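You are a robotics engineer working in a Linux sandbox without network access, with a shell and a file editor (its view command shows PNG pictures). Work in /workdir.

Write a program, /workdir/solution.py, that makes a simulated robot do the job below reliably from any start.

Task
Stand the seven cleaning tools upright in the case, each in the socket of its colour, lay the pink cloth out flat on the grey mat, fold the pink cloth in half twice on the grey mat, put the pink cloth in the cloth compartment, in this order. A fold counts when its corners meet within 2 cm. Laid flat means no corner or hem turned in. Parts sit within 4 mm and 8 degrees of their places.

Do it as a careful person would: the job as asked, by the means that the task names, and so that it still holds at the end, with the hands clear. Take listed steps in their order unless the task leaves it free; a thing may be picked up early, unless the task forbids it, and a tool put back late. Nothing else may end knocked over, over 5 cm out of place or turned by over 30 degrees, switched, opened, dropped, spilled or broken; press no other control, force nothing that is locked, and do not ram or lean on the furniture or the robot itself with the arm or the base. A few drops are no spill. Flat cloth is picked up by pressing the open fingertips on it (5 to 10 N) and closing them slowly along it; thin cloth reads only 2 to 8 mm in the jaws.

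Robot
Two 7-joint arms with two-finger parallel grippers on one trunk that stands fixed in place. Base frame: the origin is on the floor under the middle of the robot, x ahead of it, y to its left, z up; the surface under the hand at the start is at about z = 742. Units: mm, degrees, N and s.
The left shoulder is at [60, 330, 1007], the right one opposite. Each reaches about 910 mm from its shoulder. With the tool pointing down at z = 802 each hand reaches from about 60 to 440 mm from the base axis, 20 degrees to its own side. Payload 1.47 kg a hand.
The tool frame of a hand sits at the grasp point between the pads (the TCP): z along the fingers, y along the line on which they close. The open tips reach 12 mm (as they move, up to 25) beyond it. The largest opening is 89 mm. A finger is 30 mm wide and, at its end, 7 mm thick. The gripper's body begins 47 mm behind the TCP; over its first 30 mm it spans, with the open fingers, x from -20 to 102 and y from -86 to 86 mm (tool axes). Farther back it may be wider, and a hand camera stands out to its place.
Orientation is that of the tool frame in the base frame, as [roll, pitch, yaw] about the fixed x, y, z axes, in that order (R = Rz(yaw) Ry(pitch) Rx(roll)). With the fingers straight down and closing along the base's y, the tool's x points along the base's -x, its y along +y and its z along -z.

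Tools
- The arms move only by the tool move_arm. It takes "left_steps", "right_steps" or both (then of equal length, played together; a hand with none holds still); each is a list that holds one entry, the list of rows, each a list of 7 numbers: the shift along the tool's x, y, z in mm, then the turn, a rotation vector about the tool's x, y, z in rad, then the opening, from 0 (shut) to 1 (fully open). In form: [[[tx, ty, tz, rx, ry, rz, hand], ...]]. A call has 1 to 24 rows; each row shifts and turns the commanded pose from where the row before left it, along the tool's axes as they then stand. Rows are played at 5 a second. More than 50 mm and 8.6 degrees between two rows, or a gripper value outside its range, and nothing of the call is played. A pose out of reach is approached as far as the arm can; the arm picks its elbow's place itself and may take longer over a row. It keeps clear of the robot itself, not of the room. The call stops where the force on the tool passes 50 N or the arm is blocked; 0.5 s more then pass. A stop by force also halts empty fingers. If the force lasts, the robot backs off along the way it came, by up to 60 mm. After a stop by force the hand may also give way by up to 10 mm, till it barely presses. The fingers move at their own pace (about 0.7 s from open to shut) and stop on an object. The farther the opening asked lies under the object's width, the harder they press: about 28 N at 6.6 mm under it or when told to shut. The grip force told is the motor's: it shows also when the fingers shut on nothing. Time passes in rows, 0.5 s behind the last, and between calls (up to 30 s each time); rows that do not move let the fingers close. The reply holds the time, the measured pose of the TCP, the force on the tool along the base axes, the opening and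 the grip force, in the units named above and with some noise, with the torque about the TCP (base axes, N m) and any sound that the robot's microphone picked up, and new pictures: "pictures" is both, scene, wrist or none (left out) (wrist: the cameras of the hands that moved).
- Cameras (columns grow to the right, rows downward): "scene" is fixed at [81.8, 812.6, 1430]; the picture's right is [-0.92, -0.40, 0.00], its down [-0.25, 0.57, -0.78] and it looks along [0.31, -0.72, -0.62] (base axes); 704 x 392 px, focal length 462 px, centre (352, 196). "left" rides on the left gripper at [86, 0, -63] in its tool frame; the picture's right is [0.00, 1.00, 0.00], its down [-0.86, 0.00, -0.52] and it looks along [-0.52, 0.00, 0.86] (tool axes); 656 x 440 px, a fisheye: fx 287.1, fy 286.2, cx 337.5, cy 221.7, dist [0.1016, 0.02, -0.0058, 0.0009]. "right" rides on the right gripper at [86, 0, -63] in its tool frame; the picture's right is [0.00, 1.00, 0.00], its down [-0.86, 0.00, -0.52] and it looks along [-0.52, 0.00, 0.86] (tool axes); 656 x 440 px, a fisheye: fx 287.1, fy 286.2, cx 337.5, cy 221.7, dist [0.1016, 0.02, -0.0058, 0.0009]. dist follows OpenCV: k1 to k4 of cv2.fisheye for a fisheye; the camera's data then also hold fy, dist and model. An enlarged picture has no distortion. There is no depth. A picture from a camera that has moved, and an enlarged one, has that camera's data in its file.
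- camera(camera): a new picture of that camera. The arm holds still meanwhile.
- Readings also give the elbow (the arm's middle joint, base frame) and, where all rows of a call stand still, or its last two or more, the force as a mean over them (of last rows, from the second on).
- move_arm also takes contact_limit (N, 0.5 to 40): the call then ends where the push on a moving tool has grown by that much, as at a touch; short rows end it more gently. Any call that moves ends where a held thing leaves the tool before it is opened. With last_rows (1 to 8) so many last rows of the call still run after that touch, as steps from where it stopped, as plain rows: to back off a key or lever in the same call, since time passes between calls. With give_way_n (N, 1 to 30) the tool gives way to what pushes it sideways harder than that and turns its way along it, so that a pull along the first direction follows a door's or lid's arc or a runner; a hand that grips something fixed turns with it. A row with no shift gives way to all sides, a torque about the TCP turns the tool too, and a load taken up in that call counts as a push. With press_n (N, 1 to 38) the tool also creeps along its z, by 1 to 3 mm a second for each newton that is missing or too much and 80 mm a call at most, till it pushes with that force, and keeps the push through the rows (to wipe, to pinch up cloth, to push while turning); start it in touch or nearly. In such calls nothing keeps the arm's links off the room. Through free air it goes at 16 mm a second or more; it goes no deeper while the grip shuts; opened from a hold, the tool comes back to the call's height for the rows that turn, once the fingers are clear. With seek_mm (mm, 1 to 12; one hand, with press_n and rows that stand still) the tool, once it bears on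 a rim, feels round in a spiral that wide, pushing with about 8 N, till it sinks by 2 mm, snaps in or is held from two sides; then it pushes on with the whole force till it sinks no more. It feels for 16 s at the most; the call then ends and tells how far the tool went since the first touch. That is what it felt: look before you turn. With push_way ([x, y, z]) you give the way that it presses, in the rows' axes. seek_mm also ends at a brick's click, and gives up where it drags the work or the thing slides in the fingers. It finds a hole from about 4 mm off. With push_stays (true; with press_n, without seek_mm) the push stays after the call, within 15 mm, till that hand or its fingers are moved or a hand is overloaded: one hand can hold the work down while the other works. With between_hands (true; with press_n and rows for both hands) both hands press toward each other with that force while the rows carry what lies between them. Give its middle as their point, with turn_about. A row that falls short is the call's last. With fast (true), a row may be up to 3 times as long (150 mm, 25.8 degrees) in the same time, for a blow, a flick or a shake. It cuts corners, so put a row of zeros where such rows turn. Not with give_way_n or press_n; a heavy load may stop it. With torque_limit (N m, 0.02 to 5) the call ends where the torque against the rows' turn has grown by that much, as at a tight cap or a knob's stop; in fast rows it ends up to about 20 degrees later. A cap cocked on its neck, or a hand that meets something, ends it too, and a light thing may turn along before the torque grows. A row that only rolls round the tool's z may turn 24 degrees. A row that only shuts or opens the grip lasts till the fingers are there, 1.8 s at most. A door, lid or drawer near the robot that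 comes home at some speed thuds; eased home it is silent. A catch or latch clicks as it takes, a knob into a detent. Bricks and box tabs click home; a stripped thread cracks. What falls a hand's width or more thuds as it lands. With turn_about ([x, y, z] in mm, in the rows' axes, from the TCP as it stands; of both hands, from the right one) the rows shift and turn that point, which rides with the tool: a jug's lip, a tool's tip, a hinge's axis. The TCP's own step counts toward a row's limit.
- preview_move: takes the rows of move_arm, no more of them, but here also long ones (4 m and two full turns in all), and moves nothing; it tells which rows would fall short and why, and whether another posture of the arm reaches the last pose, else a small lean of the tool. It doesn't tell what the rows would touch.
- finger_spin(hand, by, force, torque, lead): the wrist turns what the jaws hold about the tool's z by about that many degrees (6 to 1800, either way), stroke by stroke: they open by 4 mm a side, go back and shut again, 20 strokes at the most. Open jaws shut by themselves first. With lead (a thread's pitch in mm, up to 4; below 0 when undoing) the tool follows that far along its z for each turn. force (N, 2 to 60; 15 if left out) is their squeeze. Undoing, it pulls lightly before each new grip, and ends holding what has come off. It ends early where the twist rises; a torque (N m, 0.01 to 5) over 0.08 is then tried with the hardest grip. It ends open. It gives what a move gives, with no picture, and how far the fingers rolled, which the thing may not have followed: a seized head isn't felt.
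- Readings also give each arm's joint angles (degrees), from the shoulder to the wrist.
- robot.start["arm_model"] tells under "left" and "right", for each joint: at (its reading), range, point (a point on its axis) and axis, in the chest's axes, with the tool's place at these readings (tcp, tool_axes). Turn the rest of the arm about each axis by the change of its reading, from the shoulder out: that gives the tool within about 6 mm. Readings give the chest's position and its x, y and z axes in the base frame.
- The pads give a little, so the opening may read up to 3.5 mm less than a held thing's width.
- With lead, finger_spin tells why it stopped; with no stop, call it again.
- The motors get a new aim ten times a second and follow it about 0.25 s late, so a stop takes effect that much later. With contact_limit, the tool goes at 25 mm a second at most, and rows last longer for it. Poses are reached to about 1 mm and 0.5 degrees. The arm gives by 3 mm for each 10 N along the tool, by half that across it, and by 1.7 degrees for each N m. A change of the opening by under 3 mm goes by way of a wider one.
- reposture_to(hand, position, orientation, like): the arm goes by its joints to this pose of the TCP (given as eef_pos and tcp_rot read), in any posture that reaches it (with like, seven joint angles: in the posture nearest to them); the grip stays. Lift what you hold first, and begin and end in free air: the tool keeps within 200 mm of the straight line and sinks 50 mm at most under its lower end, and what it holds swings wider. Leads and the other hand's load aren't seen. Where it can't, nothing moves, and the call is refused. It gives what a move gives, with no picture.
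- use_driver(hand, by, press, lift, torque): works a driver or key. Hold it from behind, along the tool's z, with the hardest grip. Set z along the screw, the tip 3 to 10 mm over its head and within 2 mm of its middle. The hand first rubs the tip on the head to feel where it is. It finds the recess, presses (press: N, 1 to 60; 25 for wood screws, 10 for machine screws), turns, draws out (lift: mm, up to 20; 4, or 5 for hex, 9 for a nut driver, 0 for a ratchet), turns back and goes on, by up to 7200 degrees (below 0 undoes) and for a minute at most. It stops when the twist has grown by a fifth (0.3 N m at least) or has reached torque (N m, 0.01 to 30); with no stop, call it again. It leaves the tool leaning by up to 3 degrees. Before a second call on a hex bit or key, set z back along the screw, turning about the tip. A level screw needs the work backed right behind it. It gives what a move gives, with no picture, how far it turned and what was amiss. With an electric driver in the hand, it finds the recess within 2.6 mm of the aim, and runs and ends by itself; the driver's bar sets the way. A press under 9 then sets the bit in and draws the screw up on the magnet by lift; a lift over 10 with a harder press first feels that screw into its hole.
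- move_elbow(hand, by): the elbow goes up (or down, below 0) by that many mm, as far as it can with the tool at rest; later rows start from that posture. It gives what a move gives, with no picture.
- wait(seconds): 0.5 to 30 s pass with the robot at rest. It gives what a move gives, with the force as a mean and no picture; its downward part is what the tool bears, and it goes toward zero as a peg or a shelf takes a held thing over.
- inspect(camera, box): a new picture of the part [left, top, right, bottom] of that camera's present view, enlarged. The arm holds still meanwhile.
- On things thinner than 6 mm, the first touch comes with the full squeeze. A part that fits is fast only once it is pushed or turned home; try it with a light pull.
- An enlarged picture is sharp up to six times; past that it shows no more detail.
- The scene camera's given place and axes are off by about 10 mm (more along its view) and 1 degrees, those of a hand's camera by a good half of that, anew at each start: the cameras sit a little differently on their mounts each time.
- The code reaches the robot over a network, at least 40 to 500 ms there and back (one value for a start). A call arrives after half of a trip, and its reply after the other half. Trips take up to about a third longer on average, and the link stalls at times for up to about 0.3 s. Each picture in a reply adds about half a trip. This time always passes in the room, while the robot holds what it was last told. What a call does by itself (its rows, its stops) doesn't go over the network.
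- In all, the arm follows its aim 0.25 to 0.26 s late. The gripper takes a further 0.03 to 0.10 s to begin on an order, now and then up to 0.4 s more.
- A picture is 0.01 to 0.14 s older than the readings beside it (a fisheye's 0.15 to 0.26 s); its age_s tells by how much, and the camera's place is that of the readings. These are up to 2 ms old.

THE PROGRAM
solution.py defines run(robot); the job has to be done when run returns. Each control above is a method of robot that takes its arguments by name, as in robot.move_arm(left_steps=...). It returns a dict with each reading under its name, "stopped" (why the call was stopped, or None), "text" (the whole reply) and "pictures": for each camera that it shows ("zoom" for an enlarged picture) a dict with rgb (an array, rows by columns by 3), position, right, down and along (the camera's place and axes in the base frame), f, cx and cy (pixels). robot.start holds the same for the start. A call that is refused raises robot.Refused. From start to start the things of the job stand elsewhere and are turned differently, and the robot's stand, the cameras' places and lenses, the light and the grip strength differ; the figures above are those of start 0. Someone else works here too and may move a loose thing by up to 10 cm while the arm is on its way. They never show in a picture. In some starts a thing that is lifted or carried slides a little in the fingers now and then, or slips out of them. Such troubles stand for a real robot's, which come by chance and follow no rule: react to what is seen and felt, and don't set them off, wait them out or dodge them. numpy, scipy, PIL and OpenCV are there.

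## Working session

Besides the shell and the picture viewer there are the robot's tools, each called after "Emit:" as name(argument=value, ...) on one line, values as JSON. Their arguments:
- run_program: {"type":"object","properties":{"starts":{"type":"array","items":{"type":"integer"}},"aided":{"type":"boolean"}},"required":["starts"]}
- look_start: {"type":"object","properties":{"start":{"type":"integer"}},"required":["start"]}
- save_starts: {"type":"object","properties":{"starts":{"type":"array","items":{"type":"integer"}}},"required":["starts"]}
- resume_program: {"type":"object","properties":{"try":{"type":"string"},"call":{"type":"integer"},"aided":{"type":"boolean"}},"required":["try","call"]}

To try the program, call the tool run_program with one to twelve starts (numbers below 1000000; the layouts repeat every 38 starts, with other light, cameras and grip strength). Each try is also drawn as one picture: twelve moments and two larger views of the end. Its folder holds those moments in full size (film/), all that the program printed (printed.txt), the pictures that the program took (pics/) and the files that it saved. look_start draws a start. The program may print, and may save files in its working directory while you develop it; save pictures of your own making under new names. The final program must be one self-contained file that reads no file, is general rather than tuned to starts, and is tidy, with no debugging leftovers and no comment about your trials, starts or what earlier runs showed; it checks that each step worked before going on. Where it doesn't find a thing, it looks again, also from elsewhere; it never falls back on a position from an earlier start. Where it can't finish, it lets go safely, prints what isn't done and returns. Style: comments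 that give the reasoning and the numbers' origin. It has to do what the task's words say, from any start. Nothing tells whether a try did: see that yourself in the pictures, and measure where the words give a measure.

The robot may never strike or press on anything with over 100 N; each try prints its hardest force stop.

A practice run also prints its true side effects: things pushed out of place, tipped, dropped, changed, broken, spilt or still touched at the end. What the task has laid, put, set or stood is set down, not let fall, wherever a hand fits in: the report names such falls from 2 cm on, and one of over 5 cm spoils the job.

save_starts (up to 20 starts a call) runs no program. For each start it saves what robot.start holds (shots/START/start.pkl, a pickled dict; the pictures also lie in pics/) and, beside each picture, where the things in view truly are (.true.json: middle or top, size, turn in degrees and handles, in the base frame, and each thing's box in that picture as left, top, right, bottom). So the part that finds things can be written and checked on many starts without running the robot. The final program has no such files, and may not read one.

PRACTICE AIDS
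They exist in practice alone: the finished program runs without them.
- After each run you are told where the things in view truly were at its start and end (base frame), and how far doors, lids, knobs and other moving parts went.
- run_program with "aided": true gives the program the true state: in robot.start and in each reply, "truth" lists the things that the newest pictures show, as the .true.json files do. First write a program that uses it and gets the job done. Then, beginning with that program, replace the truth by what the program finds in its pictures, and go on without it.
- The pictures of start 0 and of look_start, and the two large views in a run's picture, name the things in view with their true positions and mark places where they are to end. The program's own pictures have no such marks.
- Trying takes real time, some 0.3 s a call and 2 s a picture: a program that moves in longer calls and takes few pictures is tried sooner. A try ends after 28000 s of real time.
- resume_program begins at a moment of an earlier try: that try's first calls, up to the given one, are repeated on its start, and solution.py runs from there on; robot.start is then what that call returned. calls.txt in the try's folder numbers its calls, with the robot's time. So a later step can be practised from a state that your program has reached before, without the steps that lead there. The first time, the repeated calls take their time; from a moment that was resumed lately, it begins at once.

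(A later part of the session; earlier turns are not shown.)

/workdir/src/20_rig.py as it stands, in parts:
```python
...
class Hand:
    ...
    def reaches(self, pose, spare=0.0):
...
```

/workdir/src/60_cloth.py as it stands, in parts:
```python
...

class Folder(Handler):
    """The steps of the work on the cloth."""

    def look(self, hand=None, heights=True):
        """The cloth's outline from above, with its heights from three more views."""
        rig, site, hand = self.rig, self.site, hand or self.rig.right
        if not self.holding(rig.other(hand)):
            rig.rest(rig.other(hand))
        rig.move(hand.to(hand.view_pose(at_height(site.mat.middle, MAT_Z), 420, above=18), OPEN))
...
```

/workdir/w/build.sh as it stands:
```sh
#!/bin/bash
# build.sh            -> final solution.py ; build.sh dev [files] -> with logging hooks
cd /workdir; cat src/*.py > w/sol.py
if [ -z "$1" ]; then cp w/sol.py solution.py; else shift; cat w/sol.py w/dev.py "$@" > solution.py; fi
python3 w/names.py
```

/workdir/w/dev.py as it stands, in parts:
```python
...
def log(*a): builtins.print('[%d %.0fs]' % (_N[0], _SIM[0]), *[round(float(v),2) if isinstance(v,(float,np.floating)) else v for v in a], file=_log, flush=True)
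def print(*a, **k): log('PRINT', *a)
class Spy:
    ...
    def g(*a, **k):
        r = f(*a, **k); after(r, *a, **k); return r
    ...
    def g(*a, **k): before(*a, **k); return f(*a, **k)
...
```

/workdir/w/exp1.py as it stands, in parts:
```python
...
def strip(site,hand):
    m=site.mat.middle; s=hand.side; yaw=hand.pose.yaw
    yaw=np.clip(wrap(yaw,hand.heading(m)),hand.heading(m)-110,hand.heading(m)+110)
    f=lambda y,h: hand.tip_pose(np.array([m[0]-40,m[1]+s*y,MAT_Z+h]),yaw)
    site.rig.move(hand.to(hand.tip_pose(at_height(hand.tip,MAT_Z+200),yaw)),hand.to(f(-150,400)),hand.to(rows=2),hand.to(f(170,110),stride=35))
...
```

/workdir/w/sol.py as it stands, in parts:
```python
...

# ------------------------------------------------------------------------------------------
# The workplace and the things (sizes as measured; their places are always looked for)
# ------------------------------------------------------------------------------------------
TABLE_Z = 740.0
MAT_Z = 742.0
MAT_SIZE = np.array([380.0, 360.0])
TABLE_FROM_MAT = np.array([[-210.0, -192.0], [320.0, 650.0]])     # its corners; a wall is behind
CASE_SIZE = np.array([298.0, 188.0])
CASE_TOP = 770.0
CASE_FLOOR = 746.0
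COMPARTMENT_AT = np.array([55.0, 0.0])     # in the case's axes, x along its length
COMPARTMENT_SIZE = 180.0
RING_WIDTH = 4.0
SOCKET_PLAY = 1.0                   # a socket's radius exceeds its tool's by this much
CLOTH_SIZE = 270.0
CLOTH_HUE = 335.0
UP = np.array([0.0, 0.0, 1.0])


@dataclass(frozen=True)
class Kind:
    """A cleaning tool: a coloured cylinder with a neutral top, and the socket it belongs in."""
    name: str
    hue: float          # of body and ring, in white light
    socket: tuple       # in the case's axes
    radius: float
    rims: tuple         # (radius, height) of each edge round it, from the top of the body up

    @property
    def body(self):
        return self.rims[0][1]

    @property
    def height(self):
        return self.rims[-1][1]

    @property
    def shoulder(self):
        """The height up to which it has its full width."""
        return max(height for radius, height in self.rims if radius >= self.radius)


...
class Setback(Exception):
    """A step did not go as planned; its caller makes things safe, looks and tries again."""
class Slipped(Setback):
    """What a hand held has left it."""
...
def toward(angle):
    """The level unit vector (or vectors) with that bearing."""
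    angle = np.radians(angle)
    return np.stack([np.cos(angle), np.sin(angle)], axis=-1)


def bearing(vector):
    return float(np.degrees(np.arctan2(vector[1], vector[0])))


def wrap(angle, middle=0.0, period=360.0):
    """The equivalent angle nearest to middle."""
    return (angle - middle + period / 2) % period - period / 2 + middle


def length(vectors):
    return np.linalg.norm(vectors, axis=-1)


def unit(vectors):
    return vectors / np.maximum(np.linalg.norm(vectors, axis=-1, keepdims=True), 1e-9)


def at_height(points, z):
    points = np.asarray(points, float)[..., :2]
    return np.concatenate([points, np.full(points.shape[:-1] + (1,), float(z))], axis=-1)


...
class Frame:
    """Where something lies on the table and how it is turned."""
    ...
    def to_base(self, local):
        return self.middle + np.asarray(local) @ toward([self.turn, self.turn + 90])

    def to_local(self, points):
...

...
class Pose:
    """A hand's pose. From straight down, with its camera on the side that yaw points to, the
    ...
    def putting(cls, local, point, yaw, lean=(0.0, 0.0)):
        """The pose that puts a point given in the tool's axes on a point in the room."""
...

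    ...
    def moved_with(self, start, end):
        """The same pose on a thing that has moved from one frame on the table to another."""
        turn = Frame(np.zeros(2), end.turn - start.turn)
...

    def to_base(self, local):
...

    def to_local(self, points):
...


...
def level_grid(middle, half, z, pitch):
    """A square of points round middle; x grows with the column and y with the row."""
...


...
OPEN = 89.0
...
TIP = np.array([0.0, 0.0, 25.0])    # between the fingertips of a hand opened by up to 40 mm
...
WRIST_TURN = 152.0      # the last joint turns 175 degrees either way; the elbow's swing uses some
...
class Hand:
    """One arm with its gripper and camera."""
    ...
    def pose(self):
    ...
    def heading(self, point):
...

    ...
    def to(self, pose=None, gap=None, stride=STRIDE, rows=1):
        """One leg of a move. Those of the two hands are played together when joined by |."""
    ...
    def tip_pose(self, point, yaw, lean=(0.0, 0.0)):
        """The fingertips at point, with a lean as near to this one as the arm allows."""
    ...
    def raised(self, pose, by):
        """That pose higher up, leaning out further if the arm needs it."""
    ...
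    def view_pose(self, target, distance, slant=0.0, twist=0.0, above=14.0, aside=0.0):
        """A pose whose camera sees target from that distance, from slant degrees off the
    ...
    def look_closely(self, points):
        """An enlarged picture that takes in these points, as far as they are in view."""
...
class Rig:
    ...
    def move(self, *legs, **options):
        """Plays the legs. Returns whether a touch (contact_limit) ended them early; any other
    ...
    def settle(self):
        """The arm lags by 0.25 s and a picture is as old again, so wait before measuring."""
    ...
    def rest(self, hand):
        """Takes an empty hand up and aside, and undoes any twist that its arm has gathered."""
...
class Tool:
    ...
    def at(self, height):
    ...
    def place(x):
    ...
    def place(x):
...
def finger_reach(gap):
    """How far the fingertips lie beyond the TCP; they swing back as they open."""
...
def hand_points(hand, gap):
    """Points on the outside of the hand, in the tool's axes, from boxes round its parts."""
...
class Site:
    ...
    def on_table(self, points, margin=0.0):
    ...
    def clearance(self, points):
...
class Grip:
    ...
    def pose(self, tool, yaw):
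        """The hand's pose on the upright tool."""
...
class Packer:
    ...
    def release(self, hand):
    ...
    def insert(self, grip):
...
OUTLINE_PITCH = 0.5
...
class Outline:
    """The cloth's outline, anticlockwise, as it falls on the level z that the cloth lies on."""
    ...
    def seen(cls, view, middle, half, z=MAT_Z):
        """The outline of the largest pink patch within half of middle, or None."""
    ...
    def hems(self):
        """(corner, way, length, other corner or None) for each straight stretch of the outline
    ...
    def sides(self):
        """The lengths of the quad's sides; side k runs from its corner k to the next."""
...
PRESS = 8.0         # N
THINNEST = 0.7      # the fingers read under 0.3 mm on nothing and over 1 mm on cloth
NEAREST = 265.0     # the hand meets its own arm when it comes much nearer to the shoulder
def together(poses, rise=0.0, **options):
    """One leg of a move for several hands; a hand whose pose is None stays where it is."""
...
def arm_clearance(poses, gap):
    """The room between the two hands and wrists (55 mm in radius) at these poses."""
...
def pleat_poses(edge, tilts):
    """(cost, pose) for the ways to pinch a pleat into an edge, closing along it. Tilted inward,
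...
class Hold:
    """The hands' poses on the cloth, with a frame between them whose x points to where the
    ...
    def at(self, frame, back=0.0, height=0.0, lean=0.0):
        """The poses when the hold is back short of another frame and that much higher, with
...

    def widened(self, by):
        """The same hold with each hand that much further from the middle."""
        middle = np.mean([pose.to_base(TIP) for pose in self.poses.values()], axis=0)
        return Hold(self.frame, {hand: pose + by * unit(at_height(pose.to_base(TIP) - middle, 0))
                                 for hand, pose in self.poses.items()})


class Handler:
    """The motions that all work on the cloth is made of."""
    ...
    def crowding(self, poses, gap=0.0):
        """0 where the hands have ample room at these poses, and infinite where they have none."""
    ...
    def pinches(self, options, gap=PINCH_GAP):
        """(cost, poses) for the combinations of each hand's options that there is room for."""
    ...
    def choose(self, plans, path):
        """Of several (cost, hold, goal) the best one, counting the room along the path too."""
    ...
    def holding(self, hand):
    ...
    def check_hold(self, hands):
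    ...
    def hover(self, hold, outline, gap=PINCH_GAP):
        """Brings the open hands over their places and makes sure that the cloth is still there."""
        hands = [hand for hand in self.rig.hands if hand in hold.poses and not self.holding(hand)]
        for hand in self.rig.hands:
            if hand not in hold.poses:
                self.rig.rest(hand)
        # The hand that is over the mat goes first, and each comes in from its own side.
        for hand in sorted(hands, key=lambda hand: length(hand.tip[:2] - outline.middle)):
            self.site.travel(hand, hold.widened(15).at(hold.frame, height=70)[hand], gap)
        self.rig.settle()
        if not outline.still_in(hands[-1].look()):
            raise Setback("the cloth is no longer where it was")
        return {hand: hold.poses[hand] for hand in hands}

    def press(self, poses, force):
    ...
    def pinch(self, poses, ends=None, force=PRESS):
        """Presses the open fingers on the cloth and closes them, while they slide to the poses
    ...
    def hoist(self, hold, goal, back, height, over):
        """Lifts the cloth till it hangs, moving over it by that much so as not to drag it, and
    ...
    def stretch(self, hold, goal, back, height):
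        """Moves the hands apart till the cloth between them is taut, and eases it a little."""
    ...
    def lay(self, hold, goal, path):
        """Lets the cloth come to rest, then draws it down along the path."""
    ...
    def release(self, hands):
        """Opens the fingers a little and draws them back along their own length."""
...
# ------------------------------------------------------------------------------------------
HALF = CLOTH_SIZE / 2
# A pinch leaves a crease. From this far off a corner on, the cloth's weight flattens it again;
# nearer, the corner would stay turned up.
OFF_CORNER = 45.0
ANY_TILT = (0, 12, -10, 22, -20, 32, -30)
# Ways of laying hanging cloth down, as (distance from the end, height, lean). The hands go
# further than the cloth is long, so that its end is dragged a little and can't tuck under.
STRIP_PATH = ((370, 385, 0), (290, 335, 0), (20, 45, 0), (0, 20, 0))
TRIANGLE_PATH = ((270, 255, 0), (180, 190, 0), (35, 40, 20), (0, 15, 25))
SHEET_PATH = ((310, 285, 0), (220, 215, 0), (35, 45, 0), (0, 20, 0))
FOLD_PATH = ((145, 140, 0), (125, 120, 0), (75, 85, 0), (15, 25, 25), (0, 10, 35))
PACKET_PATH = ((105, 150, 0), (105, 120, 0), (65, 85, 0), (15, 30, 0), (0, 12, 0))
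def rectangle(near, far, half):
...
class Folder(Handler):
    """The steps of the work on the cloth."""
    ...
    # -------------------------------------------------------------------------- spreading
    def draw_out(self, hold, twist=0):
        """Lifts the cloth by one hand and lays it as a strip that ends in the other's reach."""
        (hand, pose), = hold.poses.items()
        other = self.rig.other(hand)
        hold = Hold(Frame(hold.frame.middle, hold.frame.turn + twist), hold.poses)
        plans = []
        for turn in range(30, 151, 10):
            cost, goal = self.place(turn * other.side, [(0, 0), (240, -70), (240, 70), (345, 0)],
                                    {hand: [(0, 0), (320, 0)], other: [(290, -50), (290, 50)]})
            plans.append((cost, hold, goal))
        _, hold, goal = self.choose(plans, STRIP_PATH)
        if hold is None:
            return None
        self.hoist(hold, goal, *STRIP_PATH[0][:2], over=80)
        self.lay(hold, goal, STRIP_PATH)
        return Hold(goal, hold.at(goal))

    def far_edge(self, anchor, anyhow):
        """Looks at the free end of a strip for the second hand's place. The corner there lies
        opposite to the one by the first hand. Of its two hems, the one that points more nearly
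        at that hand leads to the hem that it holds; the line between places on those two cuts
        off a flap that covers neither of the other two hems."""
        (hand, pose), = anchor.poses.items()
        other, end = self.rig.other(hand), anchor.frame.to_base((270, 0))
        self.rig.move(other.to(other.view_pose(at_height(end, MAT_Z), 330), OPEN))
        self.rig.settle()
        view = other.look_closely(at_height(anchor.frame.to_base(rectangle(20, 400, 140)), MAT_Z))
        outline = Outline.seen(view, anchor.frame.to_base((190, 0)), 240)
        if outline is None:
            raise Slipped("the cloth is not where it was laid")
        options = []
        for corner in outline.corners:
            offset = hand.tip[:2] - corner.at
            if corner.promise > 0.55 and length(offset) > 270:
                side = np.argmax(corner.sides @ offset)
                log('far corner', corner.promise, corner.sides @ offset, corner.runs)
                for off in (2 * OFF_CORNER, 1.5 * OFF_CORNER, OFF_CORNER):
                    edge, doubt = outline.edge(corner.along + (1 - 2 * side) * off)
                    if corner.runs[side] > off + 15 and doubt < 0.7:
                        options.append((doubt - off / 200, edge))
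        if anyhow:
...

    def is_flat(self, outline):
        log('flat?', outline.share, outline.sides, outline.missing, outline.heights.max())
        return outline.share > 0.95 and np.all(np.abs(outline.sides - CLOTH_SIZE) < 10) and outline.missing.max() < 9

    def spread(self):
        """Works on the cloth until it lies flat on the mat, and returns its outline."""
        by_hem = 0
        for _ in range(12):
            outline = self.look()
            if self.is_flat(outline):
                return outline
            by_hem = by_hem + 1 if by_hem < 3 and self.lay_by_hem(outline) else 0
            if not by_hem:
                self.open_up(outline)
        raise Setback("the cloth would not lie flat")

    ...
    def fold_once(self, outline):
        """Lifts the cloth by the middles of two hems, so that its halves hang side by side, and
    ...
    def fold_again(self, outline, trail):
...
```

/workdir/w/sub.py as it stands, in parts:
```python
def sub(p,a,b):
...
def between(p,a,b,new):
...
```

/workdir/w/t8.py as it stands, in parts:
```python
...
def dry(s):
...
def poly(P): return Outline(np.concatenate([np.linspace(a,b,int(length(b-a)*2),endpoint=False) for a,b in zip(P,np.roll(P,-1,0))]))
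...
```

View /workdir/w/a.png

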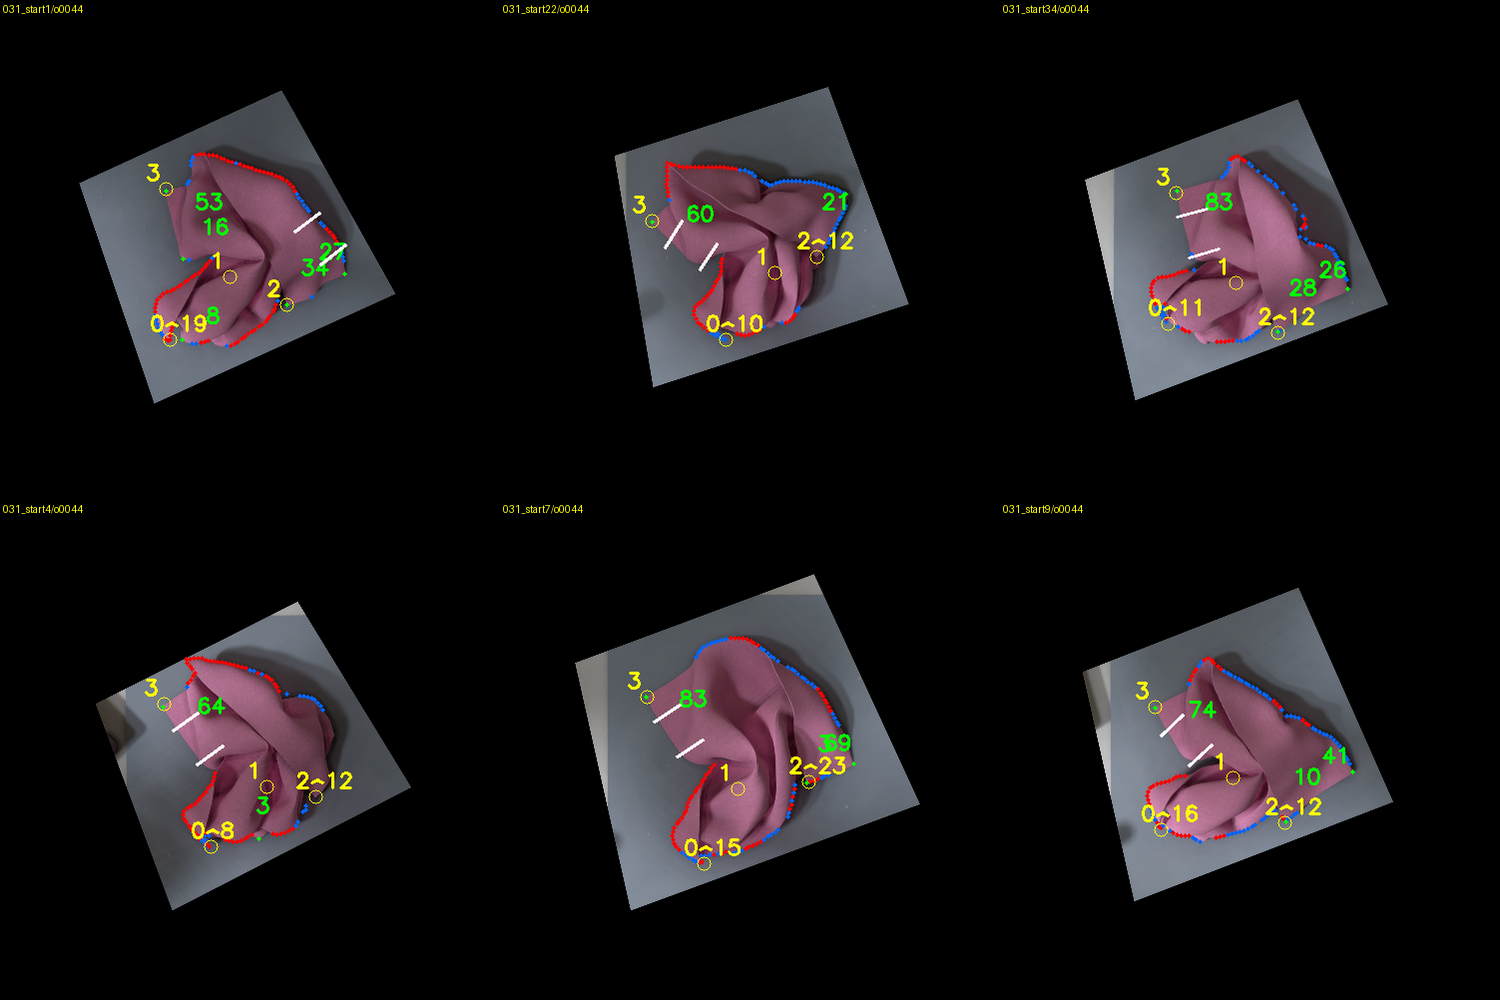

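```bash
cd /workdir && cat w/sub.py && cp src/60_cloth.py old/60_cloth_pleat.py && cp src/55_handling.py old/55_handling_pleat.py && python3 - <<'E'
import sys; sys.path.insert(0,'w')
from sub import *
sub('src/50_clothsee.py','''    @property
    def promise(self):''','''    @property
    def frame(self):
        """At the point, with x along the line that halves the corner."""
        return Frame(self.at, bearing(self.sides.sum(axis=0)))

    @property
    def promise(self):''')
p='src/55_handling.py'
sub(p,'''    def widened(self, by):''','''    @property
    def present(self):
        """Where the frame of a one-handed hold has been taken to by now."""
        (hand, pose), = self.poses.items()
        start, now = (Frame(each.to_base(TIP)[:2], each.yaw) for each in (pose, hand.pose))
        return Frame(now.to_base(start.to_local(self.frame.middle)), self.frame.turn + now.turn - start.turn)

    def widened(self, by):''')
sub(p,'''            if hand not in hold.poses:
                self.rig.rest(hand)''','''            if hand not in hold.poses and not self.holding(hand):
                self.rig.rest(hand)''')
sub(p,'THINNEST = 0.7 ','THINNEST = 0.4 ')
open('src/57_corners.py','w').write('''# ------------------------------------------------------------------------------------------
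# Taking a corner without creasing it
# ------------------------------------------------------------------------------------------
# Pinching cloth off the mat folds it sharply. Along a hem the cloth's weight flattens that
# crease again, but a corner stays turned up. So a corner is slid out over the table's edge,
# where one finger can get under it.
TOW_PRESS = 4.0     # N
TOW_INSIDE = 33.0   # from the corner to the towing fingers, which have to stay on the table
PLATFORM_X = 160.0  # the front of the robot's own platform, which is as high as the table
SCOOP_GAP = 60.0


class Brink:
    """The edge of the table at which a hand takes corners: the near one for the left hand, the
    right one for the right. Its frame's x points onto the table."""

    def __init__(self, hand, mat):
        near = hand.side > 0
        self.hand = hand
        self.frame = Frame(mat.to_base(TABLE_FROM_MAT[0] * (near, not near)), mat.turn + (0 if near else 90))
        # Where the platform is close, the lower finger has to work steeply in the slot between.
        slot = self.frame.middle[0] - PLATFORM_X
        self.overhang, self.slant = (np.interp(slot, [40, 75], span) for span in ([16, 24], [28, 40]))

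    def beyond(self, point):
        return -self.frame.to_local(point)[0]

    def scoop(self, tip):
        """(pose, gap) on the way to a corner that overhangs: the lower pad goes down outside
        it, in under it, and up past the table's edge, so that the corner turns up with it.
        Then the upper finger closes on the lower."""
        out, along = self.beyond(tip), self.frame.to_local(tip)[1]
        yaw = wrap(self.frame.turn + 90, self.hand.heading(tip), 180)
        lower = np.sin(np.radians(self.frame.turn - yaw))
        stations = ((-out - 10, 30, SCOOP_GAP), (-out - 6, -0.4 * out, SCOOP_GAP), (-0.75 * out - 3, -out, SCOOP_GAP),
                    (-0.4 * out, -out, SCOOP_GAP), (-0.3 * out, -3, SCOOP_GAP), (-2, 4, SCOOP_GAP), (-2, 4, 30), (-2, 4, 0))
        return [(Pose.putting(np.array([0, lower * gap / 2, finger_reach(gap)]),
                              at_height(self.frame.to_base((inward, along)), TABLE_Z + height),
                              yaw, self.slant * toward(self.frame.turn)), gap) for inward, height, gap in stations]


class CornerTaker(Handler):
    """Slides corners to the table's edge and takes them there."""

    def tow_plan(self, brink, corner, inside, centre):
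        """The cost, the hold and the frames that the corner passes. Cloth can be pulled but
        not pushed, so the corner spirals out round the cloth's centre, pointing away from it."""
        hand, plans = brink.hand, []
        radius, angle = length(corner.middle - centre), bearing(corner.middle - centre)
        alongs = brink.frame.to_local(corner.middle)[1] + np.arange(-300, 301, 25)
        for along, skew, extra, side in itertools.product(alongs, (-20, 0, 20), (-360, 0, 360), (90, -90)):
            goal = brink.frame.to_base((-min(brink.overhang, inside - 9), along))
            swing = wrap(brink.frame.turn + skew - corner.turn) + extra
            orbit, widening = wrap(bearing(goal - centre) - angle, swing), length(goal - centre) - radius
            yaw = wrap(corner.turn + side, hand.heading(corner.middle))
            wound = max(abs(yaw - hand.heading(corner.middle)), abs(yaw + swing - hand.heading(goal)))
            if abs(swing) < 230 and abs(along) < 160 and wound < WRIST_TURN - 8:
                cost = abs(swing) / 90 + abs(skew) / 40 + abs(orbit - swing) / 40 + max(widening / 200, -widening / 20) + wound / 500
                plans.append((cost, yaw, widening, orbit, swing))
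        for cost, yaw, widening, orbit, swing in sorted(plans):
            hold = Hold(corner, {hand: Pose.putting(TIP, at_height(corner.to_base((inside, 0)), MAT_Z), yaw)})
            shares = np.linspace(0, 1, 2 + int((abs(widening) + radius * abs(np.radians(orbit))) / 50))
            frames = [Frame(centre + (radius + share * widening) * toward(angle + share * orbit), corner.turn + share * swing)
                      for share in shares]
            try:
                poses = [hold.at(frame)[hand] for frame in frames]
            except Setback:
                continue
            if (all(self.site.on_table(pose.to_base(TIP), 5) for pose in poses)
                    and all(self.crowding({hand: pose}) == 0 for pose in (*poses, brink.scoop(frames[-1].middle)[0][0]))):
                return cost, Hold(corner, {hand: poses[0]}), frames[1:]
        return np.inf, None, None

    def tow(self, hold, frames):
        """Slides the corner under the closed fingers. If the other hand holds the next corner,
        it goes ahead in steps, so that the hem between them never comes taut."""
        rig, (hand,) = self.rig, hold.poses
        other = rig.other(hand)
        self.press(hold.poses, TOW_PRESS)
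        apart = length((other.tip - hand.tip)[:2]) - 5
        for stage in [[frame] for frame in frames] if self.holding(other) else [frames]:
            poses = [hold.at(frame, 0, hand.tip[2] - MAT_Z)[hand] for frame in stage]
            offset = at_height(poses[-1].to_base(TIP) - other.tip, 0)
            if self.holding(other) and length(offset) > apart:
                rig.move(other.to(other.raised(other.pose + (offset - apart * unit(offset)), 0), stride=20))
            rig.move(*(hand.to(pose, stride=12) for pose in poses), hand.to(), press_n=TOW_PRESS)
        rig.move(hand.to(hand.pose + 25 * UP, stride=10))

    def spot_corner(self, hand, expected):
        """Looks along the table's edge, from where a drooping corner's overhang shows truly."""
        self.rig.move(hand.to(hand.tip_pose(at_height(expected.middle, MAT_Z + 100), hand.pose.yaw), SCOOP_GAP))
        self.rig.settle()
        middle = expected.to_base((40, 0))
        outline = Outline.seen(hand.look_closely(level_grid(middle, 80, MAT_Z, 80)), middle, 100, TABLE_Z)
        corners = [corner for corner in outline.corners if length(corner.at - expected.middle) < 45] if outline else []
        if not corners:
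            raise Setback("the corner did not follow the fingers")
        log('tip', [(expected.to_local(c.at), round(c.promise, 2), round(wrap(c.frame.turn - expected.turn))) for c in corners])
        return max(corners, key=lambda corner: corner.promise).frame

    def take_corner(self, hand, corner, outline):
        """Returns the hold, whose frame is the corner's as it lay."""
        rig, brink = self.rig, Brink(hand, self.site.mat)
        # A corner that hardly shows is first drawn out by its very tip.
        frame, inside, centre = corner.frame, np.clip(0.9 * corner.runs.min(), 20, TOW_INSIDE), outline.middle
        for attempt in range(4):
            _, hold, frames = self.tow_plan(brink, frame, inside, centre)
            if hold is None:
                raise Setback("there is no way to slide the corner to the table's edge")
            if attempt == 0:
                self.hover(hold, outline, 0)
            else:
                rig.move(together(hold.poses, 50, gap=0))
            self.tow(hold, frames)
            frame, inside = self.spot_corner(hand, frames[-1]), TOW_INSIDE
            centre = frame.to_base((HALF, 0))
            if abs(brink.beyond(frame.middle) / brink.overhang - 1) < 0.17 and abs(wrap(frame.turn - brink.frame.turn)) < 35:
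                break
        else:
            raise Setback("the corner would not stay at the table's edge")
        path = brink.scoop(frame.middle)
        rig.move(hand.to(path[0][0] + 30 * UP))
        rig.move(hand.to(path[0][0], stride=15))
        rig.move(*(hand.to(pose, gap, stride=8, rows=2 if gap == SCOOP_GAP else 4) for pose, gap in path[1:]), hand.to(rows=2))
        hold = Hold(frame, {hand: path[-1][0]})
        rig.move(together(hold.at(frame, 30, 25), stride=10))
        self.check_hold([hand])
        return hold

''')
p='src/60_cloth.py'
between(p,'HALF = CLOTH_SIZE / 2','ANY_TILT','')
sub('src/10_base.py','CLOTH_HUE =','HALF = CLOTH_SIZE / 2\nCLOTH_HUE =')
between(p,'STRIP_PATH =','FOLD_PATH =','''STRIP_PATH = ((390, 380, 0), (310, 340, 0), (20, 50, 0), (0, 20, 0))
TRIANGLE_PATH = ((270, 245, 0), (190, 195, 0), (35, 40, 10), (0, 15, 15))
SHEET_PATH = ((335, 280, 0), (260, 235, 0), (35, 45, 0), (0, 12, 0))
''')
between(p,'    def draw_out(','    def is_flat(','''    def draw_out(self, hold, twist=0):
        """Lifts the cloth by one hand and lays it as a strip that ends in the other's reach."""
        (hand, pose), = hold.poses.items()
        other = self.rig.other(hand)
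        hold = Hold(Frame(hold.present.middle, hold.present.turn + twist), hold.at(hold.present))
        plans = []
        for turn in range(30, 151, 10):
            cost, goal = self.place(turn * other.side, [(20, 0), (255, -70), (255, 70), (370, 0)],
                                    {hand: [(0, 0), (340, 0)], other: [(310, -50), (310, 50)]})
            plans.append((cost, hold, goal))
        _, hold, goal = self.choose(plans, STRIP_PATH)
        if hold is None:
            raise Setback("there is no room to draw the cloth out")
        self.hoist(hold, goal, *STRIP_PATH[0][:2], over=200)
        self.lay(hold, goal, STRIP_PATH)
        return goal

    def far_edges(self, strip, anyhow):
        """Looks at the free end of a strip for the left hand's place. The corner there lies
        opposite to the held one, so any place on its hems will do; on the right-hand hem, the
        larger flap will hang on the side that it is laid to, and the held corner won't twist."""
        hand, end = self.rig.left, strip.to_base((290, 0))
        self.rig.move(hand.to(hand.view_pose(at_height(end, MAT_Z), 330), OPEN))
        self.rig.settle()
        view = hand.look_closely(at_height(strip.to_base(rectangle(20, 420, 140)), MAT_Z))
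        outline = Outline.seen(view, strip.to_base((200, 0)), 240)
        if outline is None:
            raise Slipped("the cloth is not where it was laid")
        options = []
        for corner, way, off in itertools.product(outline.corners, (1, -1), (90, 68)):
            edge, doubt = outline.edge(corner.along + way * off)
            if (corner.promise > 0.45 and length(corner.at - strip.middle) > 345
                    and corner.runs[int(way < 0)] > off + 15 and doubt < 0.7):
                options.append((doubt - off / 200 + way / 2, edge))
        if anyhow:
            tip = outline.points[np.argmax(length(outline.points - strip.middle))]
            for along in np.arange(0, len(outline.points) * OUTLINE_PITCH, 10):
                edge, doubt = outline.edge(along)
                if 60 < length(edge.middle - tip) < 110:
                    options.append((2 + doubt, edge))
        log('far', [(round(c.promise, 2), int(length(c.at - strip.middle)), c.runs) for c in outline.corners if length(c.at - strip.middle) > 320], [round(o[0], 2) for o in options[:4]])
        return outline, [edge for _, edge in sorted(options, key=lambda option: option[0])]

    def lay_triangle(self, anchor, twist, anyhow):
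        """Stretched between a corner and a place near the opposite one, the cloth hangs in two
        flaps, of which one is longer. Laid down, that one shows a whole hem, from the held
        corner to a free one."""
        right, left = self.rig.right, self.rig.left
        self.rig.rest(left)
        outline, edges = self.far_edges(self.draw_out(anchor, twist), anyhow)
        for edge in edges[:6]:
            middle = (edge.middle + right.tip[:2]) / 2
            frame = Frame(middle, bearing(edge.middle - middle) + 90)
            holds = [(cost, Hold(frame, poses)) for cost, poses in
                     self.pinches({right: [(0, anchor.at(anchor.present, 0, 20)[right])], left: pleat_poses(edge, ANY_TILT)})]
            plans = self.plans(holds, range(140, 221, 10), [(0, -170), (0, 170), (150, 0)], TRIANGLE_PATH)
            _, hold, goal = self.choose(plans, TRIANGLE_PATH)
            if hold:
                self.pinch(self.hover(hold, outline))
                hold = Hold(frame, {left: hold.poses[left], **anchor.at(anchor.present)})
                self.hoist(hold.widened(-8), goal, 150, TRIANGLE_PATH[0][1], over=0)
                hold = self.stretch(hold, goal, 150, TRIANGLE_PATH[0][1])
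                self.lay(hold, goal, TRIANGLE_PATH)
                self.release([left])
                return True
        return False

    def next_corner(self, anchor):
        """The outline, and the free corner at the other end of the hem that leaves the held
        corner to the left, if that is to be seen."""
        outline, held = self.look(self.rig.left, heights=False), anchor.present
        log('next', [(round(c.promise, 2), held.to_local(c.at), c.runs) for c in outline.corners if c.promise > 0.2])
        for corner in outline.corners:
            offset = held.middle - corner.at
            if (corner.promise > 0.4 and abs(length(offset) - CLOTH_SIZE + 10) < 25 and corner.runs[0] > 100
                    and corner.sides[0] @ unit(offset) > 0.9):
                return corner, outline
        return None

    def lay_sheet(self, holds):
        """Lifts the cloth by two neighbouring corners and lays it down away from the robot.
        Each hand keeps the slant that it has on its corner."""
        left, right = self.rig.hands
        frame, poses = Frame((left.tip + right.tip)[:2] / 2, bearing(left.tip - right.tip) - 90), {}
        for hand, hold in holds.items():
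            corner = Frame(frame.to_base((0, hand.side * (HALF - 2))), frame.turn - 45 * hand.side)
            poses[hand] = hold.poses[hand].moved_with(hold.frame, corner)
        plans = self.plans([(0, Hold(frame, poses))], range(-15, 16, 5), rectangle(0, CLOTH_SIZE, HALF), SHEET_PATH, (HALF, HALF))
        _, hold, goal = self.choose(plans, SHEET_PATH)
        if hold is None:
            raise Setback("there is no room to lay the cloth out")
        self.hoist(hold.widened(-5), goal, *SHEET_PATH[0][:2], over=HALF)
        self.lay(hold, goal, SHEET_PATH)
        self.release(hold.poses)

    def first_corner(self, outline):
        """The best corner for the right hand, and whether a whole hem leads to it from the left."""
        brink = Brink(self.rig.right, self.site.mat)
        hemmed = [corner for corner, way, size, other in outline.hems() if way < 0 and other and abs(size - CLOTH_SIZE) < 20]
        options = [(self.tow_plan(brink, corner.frame, TOW_INSIDE, outline.middle)[0] / 20 - corner.promise
                    - 0.5 * any(corner is end for end in hemmed), corner) for corner in outline.corners[:4] if corner.promise > 0.3]
        log('first', [(round(c, 2), k.at) for c, k in options])
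        cost, corner = min(options, key=lambda option: option[0], default=(np.inf, None))
        if cost == np.inf:
            raise Setback("no corner of the cloth lies free")
        return corner, any(corner is end for end in hemmed)

    def open_up(self, outline):
        left, right = self.rig.hands
        corner, hemmed = self.first_corner(outline)
        anchor = self.take_corner(right, corner, outline)
        found = hemmed and self.next_corner(anchor)
        for attempt, twist in enumerate((0, 40, -40, 0, 40, -40)):
            found = found or self.lay_triangle(anchor, twist, attempt >= 2) and self.next_corner(anchor)
        if not found:
            raise Setback("no second corner of the cloth came free")
        self.lay_sheet({right: anchor, left: self.take_corner(left, *found)})

''')
between(p,'        by_hem = 0\n','        raise Setback("the cloth would not lie flat")','''        for _ in range(6):
            outline = self.look()
            if self.is_flat(outline):
                return outline
            self.open_up(outline)
''')
E
cat > w/t9.py <<'E'
from t8 import *
import sol
def go(s):
    site=dry(s); f=Folder(site); M=site.mat.to_base; out=[]; rig=site.rig
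    sol.log=lambda *a: out.append(' '.join('%.1f'%v if isinstance(v,float) else str(np.round(v).astype(int)) if isinstance(v,list) else str(v) for v in a)) if a[0][:4]=='fold' else None
    sol.Outline.still_in=lambda *a: True; sol.Hand.look=sol.Hand.look_closely=lambda *a: None
    G=[]; lay=f.lay
    def lay2(h,g,p): G.append(g); out.append('@%s/%d'%(np.round(g.middle-site.mat.middle).astype(int),wrap(g.turn))); lay(h,g,p); out.append(str([np.round(x.pose.lean).astype(int).tolist() for x in h.poses]))
    f.lay=lay2
    def sc(h,e): out.append('tip%s/%d'%(np.round(e.middle-site.mat.middle).astype(int),wrap(e.turn))); return e
    f.spot_corner=sc
    sol.Outline.seen=lambda *a: poly(G[-1].to_base([(0,0),(300,-80),(380,0),(300,80)]))
    def look(*a,**k):
        A=G[-1].to_local(rig.right.tip)-(0,21); B=A+270*toward(37); return poly(G[-1].to_base([A,B,B+200*toward(127)]))
    f.look=look
    t=time.time()
    try:
        o=poly(M([(-80,-60),(20,-90),(90,-30),(70,100),(-30,85)])); f.first_corner=lambda o:(min(o.corners,key=lambda c:length(c.at-M((70,100)))),False)
        f.open_up(o); rig.rest(rig.left)
        sq=poly(G[-1].to_base(rectangle(0,270,135)))
        tr=f.fold_once(sq); rig.rest(rig.left)
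        f.fold_again(poly(G[-1].to_base(rectangle(-12,123,135))),tr)
    except Setback as e: out.append('SETBACK %s'%e)
    print(s,site.mat.middle,*out,'sim %d cpu %d'%(rig.robot.n,time.time()-t))
for s in map(int,sys.argv[1:]): go(s)
E
w/build.sh; cd w; for s in 7 1 4 0 11 16; do python3 t9.py $s & done; wait
```

```text
def sub(p,a,b):
    p='/workdir/'+p; s=open(p).read(); assert s.count(a)==1,(s.count(a),a); open(p,'w').write(s.replace(a,b))
def between(p,a,b,new):
    p='/workdir/'+p; s=open(p).read(); i=s.index(a); j=s.index(b,i) if b else len(s); open(p,'w').write(s[:i]+new+s[j:])
UNDEFINED {'log'}Traceback (most recent call last):
Traceback (most recent call last):
  File "/workdir/w/t9.py", line 25, in <module>
    for s in map(int,sys.argv[1:]): go(s)
                                    ~~^^^
  File "/workdir/w/t9.py", line 19, in go
    f.open_up(o); rig.rest(rig.left)
    ~~~~~~~~~^^^
  File "/workdir/w/sol.py", line 1856, in open_up
    anchor = self.take_corner(right, corner, outline)
             ^^^^^^^^^^^^^^^^
AttributeError: 'Folder' object has no attribute 'take_corner'. Did you mean: 'next_corner'?
  File "/workdir/w/t9.py", line 25, in <module>
    for s in map(int,sys.argv[1:]): go(s)
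                                    ~~^^^
  File "/workdir/w/t9.py", line 19, in go
    f.open_up(o); rig.rest(rig.left)
    ~~~~~~~~~^^^
  File "/workdir/w/sol.py", line 1856, in open_up
    anchor = self.take_corner(right, corner, outline)
             ^^^^^^^^^^^^^^^^
AttributeError: 'Folder' object has no attribute 'take_corner'. Did you mean: 'next_corner'?
Traceback (most recent call last):
Traceback (most recent call last):
  File "/workdir/w/t9.py", line 25, in <module>
    for s in map(int,sys.argv[1:]): go(s)
                                    ~~^^^
  File "/workdir/w/t9.py", line 19, in go
    f.open_up(o); rig.rest(rig.left)
    ~~~~~~~~~^^^
  File "/workdir/w/sol.py", line 1856, in open_up
    anchor = self.take_corner(right, corner, outline)
             ^^^^^^^^^^^^^^^^
AttributeError: 'Folder' object has no attribute 'take_corner'. Did you mean: 'next_corner'?
  File "/workdir/w/t9.py", line 25, in <module>
    for s in map(int,sys.argv[1:]): go(s)
                                    ~~^^^
  File "/workdir/w/t9.py", line 19, in go
    f.open_up(o); rig.rest(rig.left)
    ~~~~~~~~~^^^
  File "/workdir/w/sol.py", line 1856, in open_up
    anchor = self.take_corner(right, corner, outline)
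             ^^^^^^^^^^^^^^^^
AttributeError: 'Folder' object has no attribute 'take_corner'. Did you mean: 'next_corner'?
Traceback (most recent call last):
Traceback (most recent call last):
  File "/workdir/w/t9.py", line 25, in <module>
    for s in map(int,sys.argv[1:]): go(s)
                                    ~~^^^
  File "/workdir/w/t9.py", line 19, in go
    f.open_up(o); rig.rest(rig.left)
    ~~~~~~~~~^^^
  File "/workdir/w/sol.py", line 1856, in open_up
    anchor = self.take_corner(right, corner, outline)
             ^^^^^^^^^^^^^^^^
AttributeError: 'Folder' object has no attribute 'take_corner'. Did you mean: 'next_corner'?
  File "/workdir/w/t9.py", line 25, in <module>
    for s in map(int,sys.argv[1:]): go(s)
                                    ~~^^^
  File "/workdir/w/t9.py", line 19, in go
    f.open_up(o); rig.rest(rig.left)
    ~~~~~~~~~^^^
  File "/workdir/w/sol.py", line 1856, in open_up
    anchor = self.take_corner(right, corner, outline)
             ^^^^^^^^^^^^^^^^
AttributeError: 'Folder' object has no attribute 'take_corner'. Did you mean: 'next_corner'?
```

```bash
cd /workdir && sed -i 's/^class Folder(Handler)/class Folder(CornerTaker)/' src/60_cloth.py; w/build.sh; cd w; for s in 7 1 4 0 11 16; do python3 t9.py $s 2>&1 | tail -3 & done; wait
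```

```text
UNDEFINED {'log'}
16 [ 660. -255.] tip[  20 -216]/90 @[  80 -135]/130 [[-5, 29]] @[  80 -135]/130 [[15, 25]] @[-25  15]/-140 [[-11, -10], [-3, 30]] @[  80 -135]/130 [[-7, 10]] @[  80 -135]/130 [[-4, 9]] @[  80 -135]/130 [[15, 25]] @[-25  15]/-140 [[-11, -10], [-3, 30]] @[  80 -135]/130 [[-7, 10]] SETBACK no second corner of the cloth came free sim 223 cpu 3
7 [ 560. -155.] tip[  20 -216]/90 @[ 170 -145]/140 [[-10, 27]] @[40 15]/-140 [[-11, -10], [-13, 18]] @[ 170 -145]/140 [[8, 29]] @[40 15]/-140 [[-11, -10], [-12, 30]] @[ 170 -145]/140 [[-10, 1]] @[40 15]/-140 [[-11, -10], [-13, -8]] @[ 170 -145]/140 [[-9, 9]] @[40 15]/-140 [[-11, -10], [-13, 18]] @[ 170 -145]/140 [[8, 29]] @[40 15]/-140 [[-11, -10], [-12, 30]] @[ 170 -145]/140 [[-10, 1]] @[40 15]/-140 [[-11, -10], [-13, -8]] SETBACK no second corner of the cloth came free sim 343 cpu 4
11 [610.  45.] tip[ -30 -216]/90 @[  95 -160]/130 [[-14, 35]] @[40  0]/150 [[-4, 5], [9, 38]] @[  95 -160]/130 [[-2, 38]] @[10  0]/-150 [[-13, -8], [-13, 32]] @[  95 -160]/130 [[-14, 16]] @[35  0]/150 [[-4, 5], [-8, 28]] @[  95 -160]/130 [[-14, 35]] @[40  0]/150 [[-4, 5], [9, 38]] @[  95 -160]/130 [[-2, 38]] @[10  0]/-150 [[-13, -8], [-13, 32]] @[  95 -160]/130 [[-14, 16]] @[35  0]/150 [[-4, 5], [-8, 28]] SETBACK no second corner of the cloth came free sim 343 cpu 4
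1 [ 560. -105.] tip[  20 -216]/90 @[ 170 -145]/140 [[-10, 29]] @[40 15]/-140 [[-11, -10], [-14, 20]] @[ 170 -145]/140 [[8, 30]] @[40 15]/-140 [[-11, -10], [-15, 30]] @[ 170 -145]/140 [[-10, 4]] @[40 15]/-140 [[-11, -10], [-10, -5]] @[ 170 -145]/140 [[-6, 9]] @[40 15]/-140 [[-11, -10], [-14, 20]] @[ 170 -145]/140 [[8, 30]] @[40 15]/-140 [[-11, -10], [-15, 30]] @[ 170 -145]/140 [[-10, 4]] @[40 15]/-140 [[-11, -10], [-10, -5]] SETBACK no second corner of the cloth came free sim 342 cpu 4
4 [610. -55.] tip[  20 -216]/90 @[ 120 -160]/130 [[-11, 34]] @[35  0]/-150 [[-13, -7], [-11, 29]] @[ 120 -160]/130 [[16, 31]] @[35  0]/-150 [[-13, -8], [-10, 33]] @[ 120 -160]/130 [[-10, 12]] @[30  0]/-150 [[-13, -7], [-9, 7]] @[ 120 -160]/130 [[2, 13]] @[35  0]/-150 [[-13, -7], [-11, 29]] @[ 120 -160]/130 [[16, 31]] @[35  0]/-150 [[-13, -8], [-10, 33]] @[ 120 -160]/130 [[-10, 12]] @[30  0]/-150 [[-13, -7], [-9, 7]] SETBACK no second corner of the cloth came free sim 343 cpu 4
0 [ 410. -155.] tip[  20 -216]/90 @[ 110 -170]/120 [[-20, 35]] @[65 55]/140 [[-11, 10], [7, 45]] @[ 170 -145]/140 [[-13, 29]] @[40 15]/-140 [[-11, -10], [-18, 30]] @[ -40 -170]/60 [[-7, 39]] @[70 55]/140 [[-11, 10], [-22, 48]] @[ 110 -170]/120 [[-20, 35]] @[65 55]/140 [[-11, 10], [7, 45]] @[ 170 -145]/140 [[-13, 29]] @[40 15]/-140 [[-11, -10], [-18, 30]] @[ -40 -170]/60 [[-7, 39]] @[70 55]/140 [[-11, 10], [-22, 48]] SETBACK no second corner of the cloth came free sim 338 cpu 5
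```

```bash
cd /workdir && python3 - <<'E'
import sys; sys.path.insert(0,'w')
from sub import *
sub('w/t9.py','A=G[-1].to_local(rig.right.tip)-(0,21); B=A+270*toward(37); return poly(G[-1].to_base([A,B,B+200*toward(127)]))','A=G[-1].to_local(rig.right.tip)+(0,21); B=A+270*toward(-37); return poly(G[-1].to_base([B,A,B+200*toward(-127)]))')
sub('src/60_cloth.py','range(140, 221, 10), [(0, -170), (0, 170), (150, 0)], TRIANGLE_PATH)','range(140, 201, 10), rectangle(-60, 60, HALF), TRIANGLE_PATH)')
E
w/build.sh; cd w; for s in 7 1 4 0 11 16; do python3 t9.py $s 2>&1 | tail -3 & done; wait
```

```text
UNDEFINED {'log'}
0 [ 410. -155.] tip[  20 -216]/90 @[ 110 -170]/120 [[-20, 35]] @[50 60]/140 [[-11, 10], [7, 45]] tip[-226  140]/0 SETBACK there is no room to lay the cloth out sim 109 cpu 1
11 [610.  45.] tip[ -30 -216]/90 @[  95 -160]/130 [[-14, 35]] @[0 0]/170 [[-15, 3], [-5, 39]] SETBACK there is no way to slide the corner to the table's edge sim 86 cpu 1
16 [ 660. -255.] tip[  20 -216]/90 @[  80 -135]/130 [[-5, 29]] @[  80 -135]/130 [[15, 25]] @[-35   0]/-160 [[-12, -7], [-4, 33]] tip[-234  -60]/20 @[-165    0]/5 [[26, 31], [10, -24]] fold1 15.2 5.0 -20.0 [ 0 12] @[-110   25]/-20 [[15, -11], [22, -17]] SETBACK there is no room for the second fold sim 180 cpu 6
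1 [ 560. -105.] tip[  20 -216]/90 @[ 170 -145]/140 [[-10, 29]] @[0 0]/140 [[-4, 5], [12, 25]] tip[-234   55]/0 @[-145  -10]/5 [[11, 27], [13, -10]] fold1 3.5 185.0 230.0 [0 0] @[35 45]/-130 [[-2, -21], [-22, -27]] fold2 1.7 -220.0 -165.0 [12 20] @[60 15]/-165 [[-23, -26], [-25, 15]] sim 194 cpu 7
4 [610. -55.] tip[  20 -216]/90 @[ 120 -160]/130 [[-11, 34]] @[0 0]/170 [[-15, 3], [-3, 36]] tip[-234    2]/0 @[-160   10]/0 [[9, 20], [11, -17]] fold1 4.4 180.0 240.0 [0 0] @[20 30]/-120 [[14, -19], [-17, -30]] fold2 1.7 -210.0 -180.0 [12 20] @[45 10]/-180 [[-17, -22], [-21, 26]] sim 191 cpu 7
7 [ 560. -155.] tip[  20 -216]/90 @[ 170 -145]/140 [[-10, 27]] @[0 0]/-160 [[-14, -5], [-15, 24]] tip[-234   -9]/0 @[-150  -10]/5 [[17, 29], [16, -10]] fold1 3.3 185.0 230.0 [0 0] @[35 45]/-130 [[-5, -23], [-22, -27]] fold2 1.7 -220.0 -180.0 [12 20] @[35 20]/179 [[-21, -23], [-35, 20]] sim 195 cpu 7
```

```bash
cd /workdir/w && cat > t10.py <<'E'
import sys; A=sys.argv[1:]; sys.argv[1:]=[]
from t9 import *
import collections
why=collections.deque(maxlen=7)
c0=sol.Handler.crowding
def crowding(s,poses,gap=0.):
    r=c0(s,poses,gap)
    if r==np.inf: why.append([(h.name,np.round(p.tcp).tolist(),round(p.yaw),np.round(p.lean).tolist(),bool(h.reaches(p)),int(length((p.tcp-h.shoulder)[:2])),int(s.site.clearance((p+6*UP).to_base(hand_points(h,gap))))) for h,p in poses.items()]+[len(poses)>1 and int(arm_clearance(poses,gap))])
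    return r
sol.Handler.crowding=crowding
i0=sol.Setback.__init__
def init(s,*a): why.append(a); i0(s,*a)
sol.Setback.__init__=init
for s in A:
    go(int(s)); print(*why,sep='\n')
E
python3 t10.py 0 11
```

```text
0 [ 410. -155.] tip[  20 -216]/90 @[ 110 -170]/120 [[-20, 35]] @[50 60]/140 [[-11, 10], [7, 45]] tip[-226  140]/0 SETBACK there is no room to lay the cloth out sim 109 cpu 0
[('right', [674.0, -253.0, 1043.0], -40, [26.0, 31.0], True, 619, -17), ('left', [649.0, 5.0, 1045.0], -130, [21.0, -18.0], True, 672, 38), 174]
[('right', [671.0, -221.0, 1043.0], -30, [20.0, 35.0], True, 620, -28), ('left', [601.0, 29.0, 1045.0], -120, [24.0, -14.0], True, 619, 92), 174]
[('right', [670.0, -263.0, 1043.0], -45, [28.0, 28.0], True, 613, -4), ('left', [667.0, -4.0, 1045.0], -135, [20.0, -20.0], True, 692, 17), 174]
[('right', [657.0, -278.0, 1043.0], -50, [31.0, 26.0], True, 599, 17), ('left', [677.0, -19.0, 1045.0], -140, [18.0, -21.0], True, 708, 4), 174]
[('right', [652.0, -300.0, 1043.0], -55, [33.0, 23.0], True, 592, 31), ('left', [694.0, -44.0, 1045.0], -145, [16.0, -23.0], True, 736, -15), 174]
[('right', [640.0, -317.0, 1043.0], -60, [35.0, 20.0], True, 579, 53), ('left', [704.0, -65.0, 1045.0], -150, [14.0, -24.0], True, 755, -27), 174]
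('there is no room to lay the cloth out',)
11 [610.  45.] tip[ -30 -216]/90 @[  95 -160]/130 [[-14, 35]] @[0 0]/170 [[-15, 3], [-5, 39]] SETBACK there is no way to slide the corner to the table's edge sim 86 cpu 0
[('left', [375.0, 147.0, 805.0], -90, [40.0, 0.0], False, 364, 48), False]
[('left', [375.0, -3.0, 805.0], -90, [40.0, 0.0], False, 458, 48), False]
[('left', [375.0, 147.0, 805.0], -90, [40.0, 0.0], False, 364, 48), False]
[('left', [375.0, -3.0, 805.0], -90, [40.0, 0.0], False, 458, 48), False]
[('left', [375.0, 172.0, 805.0], -90, [40.0, 0.0], False, 352, 48), False]
[('left', [375.0, 172.0, 805.0], -90, [40.0, 0.0], False, 352, 48), False]
("there is no way to slide the corner to the table's edge",)
```

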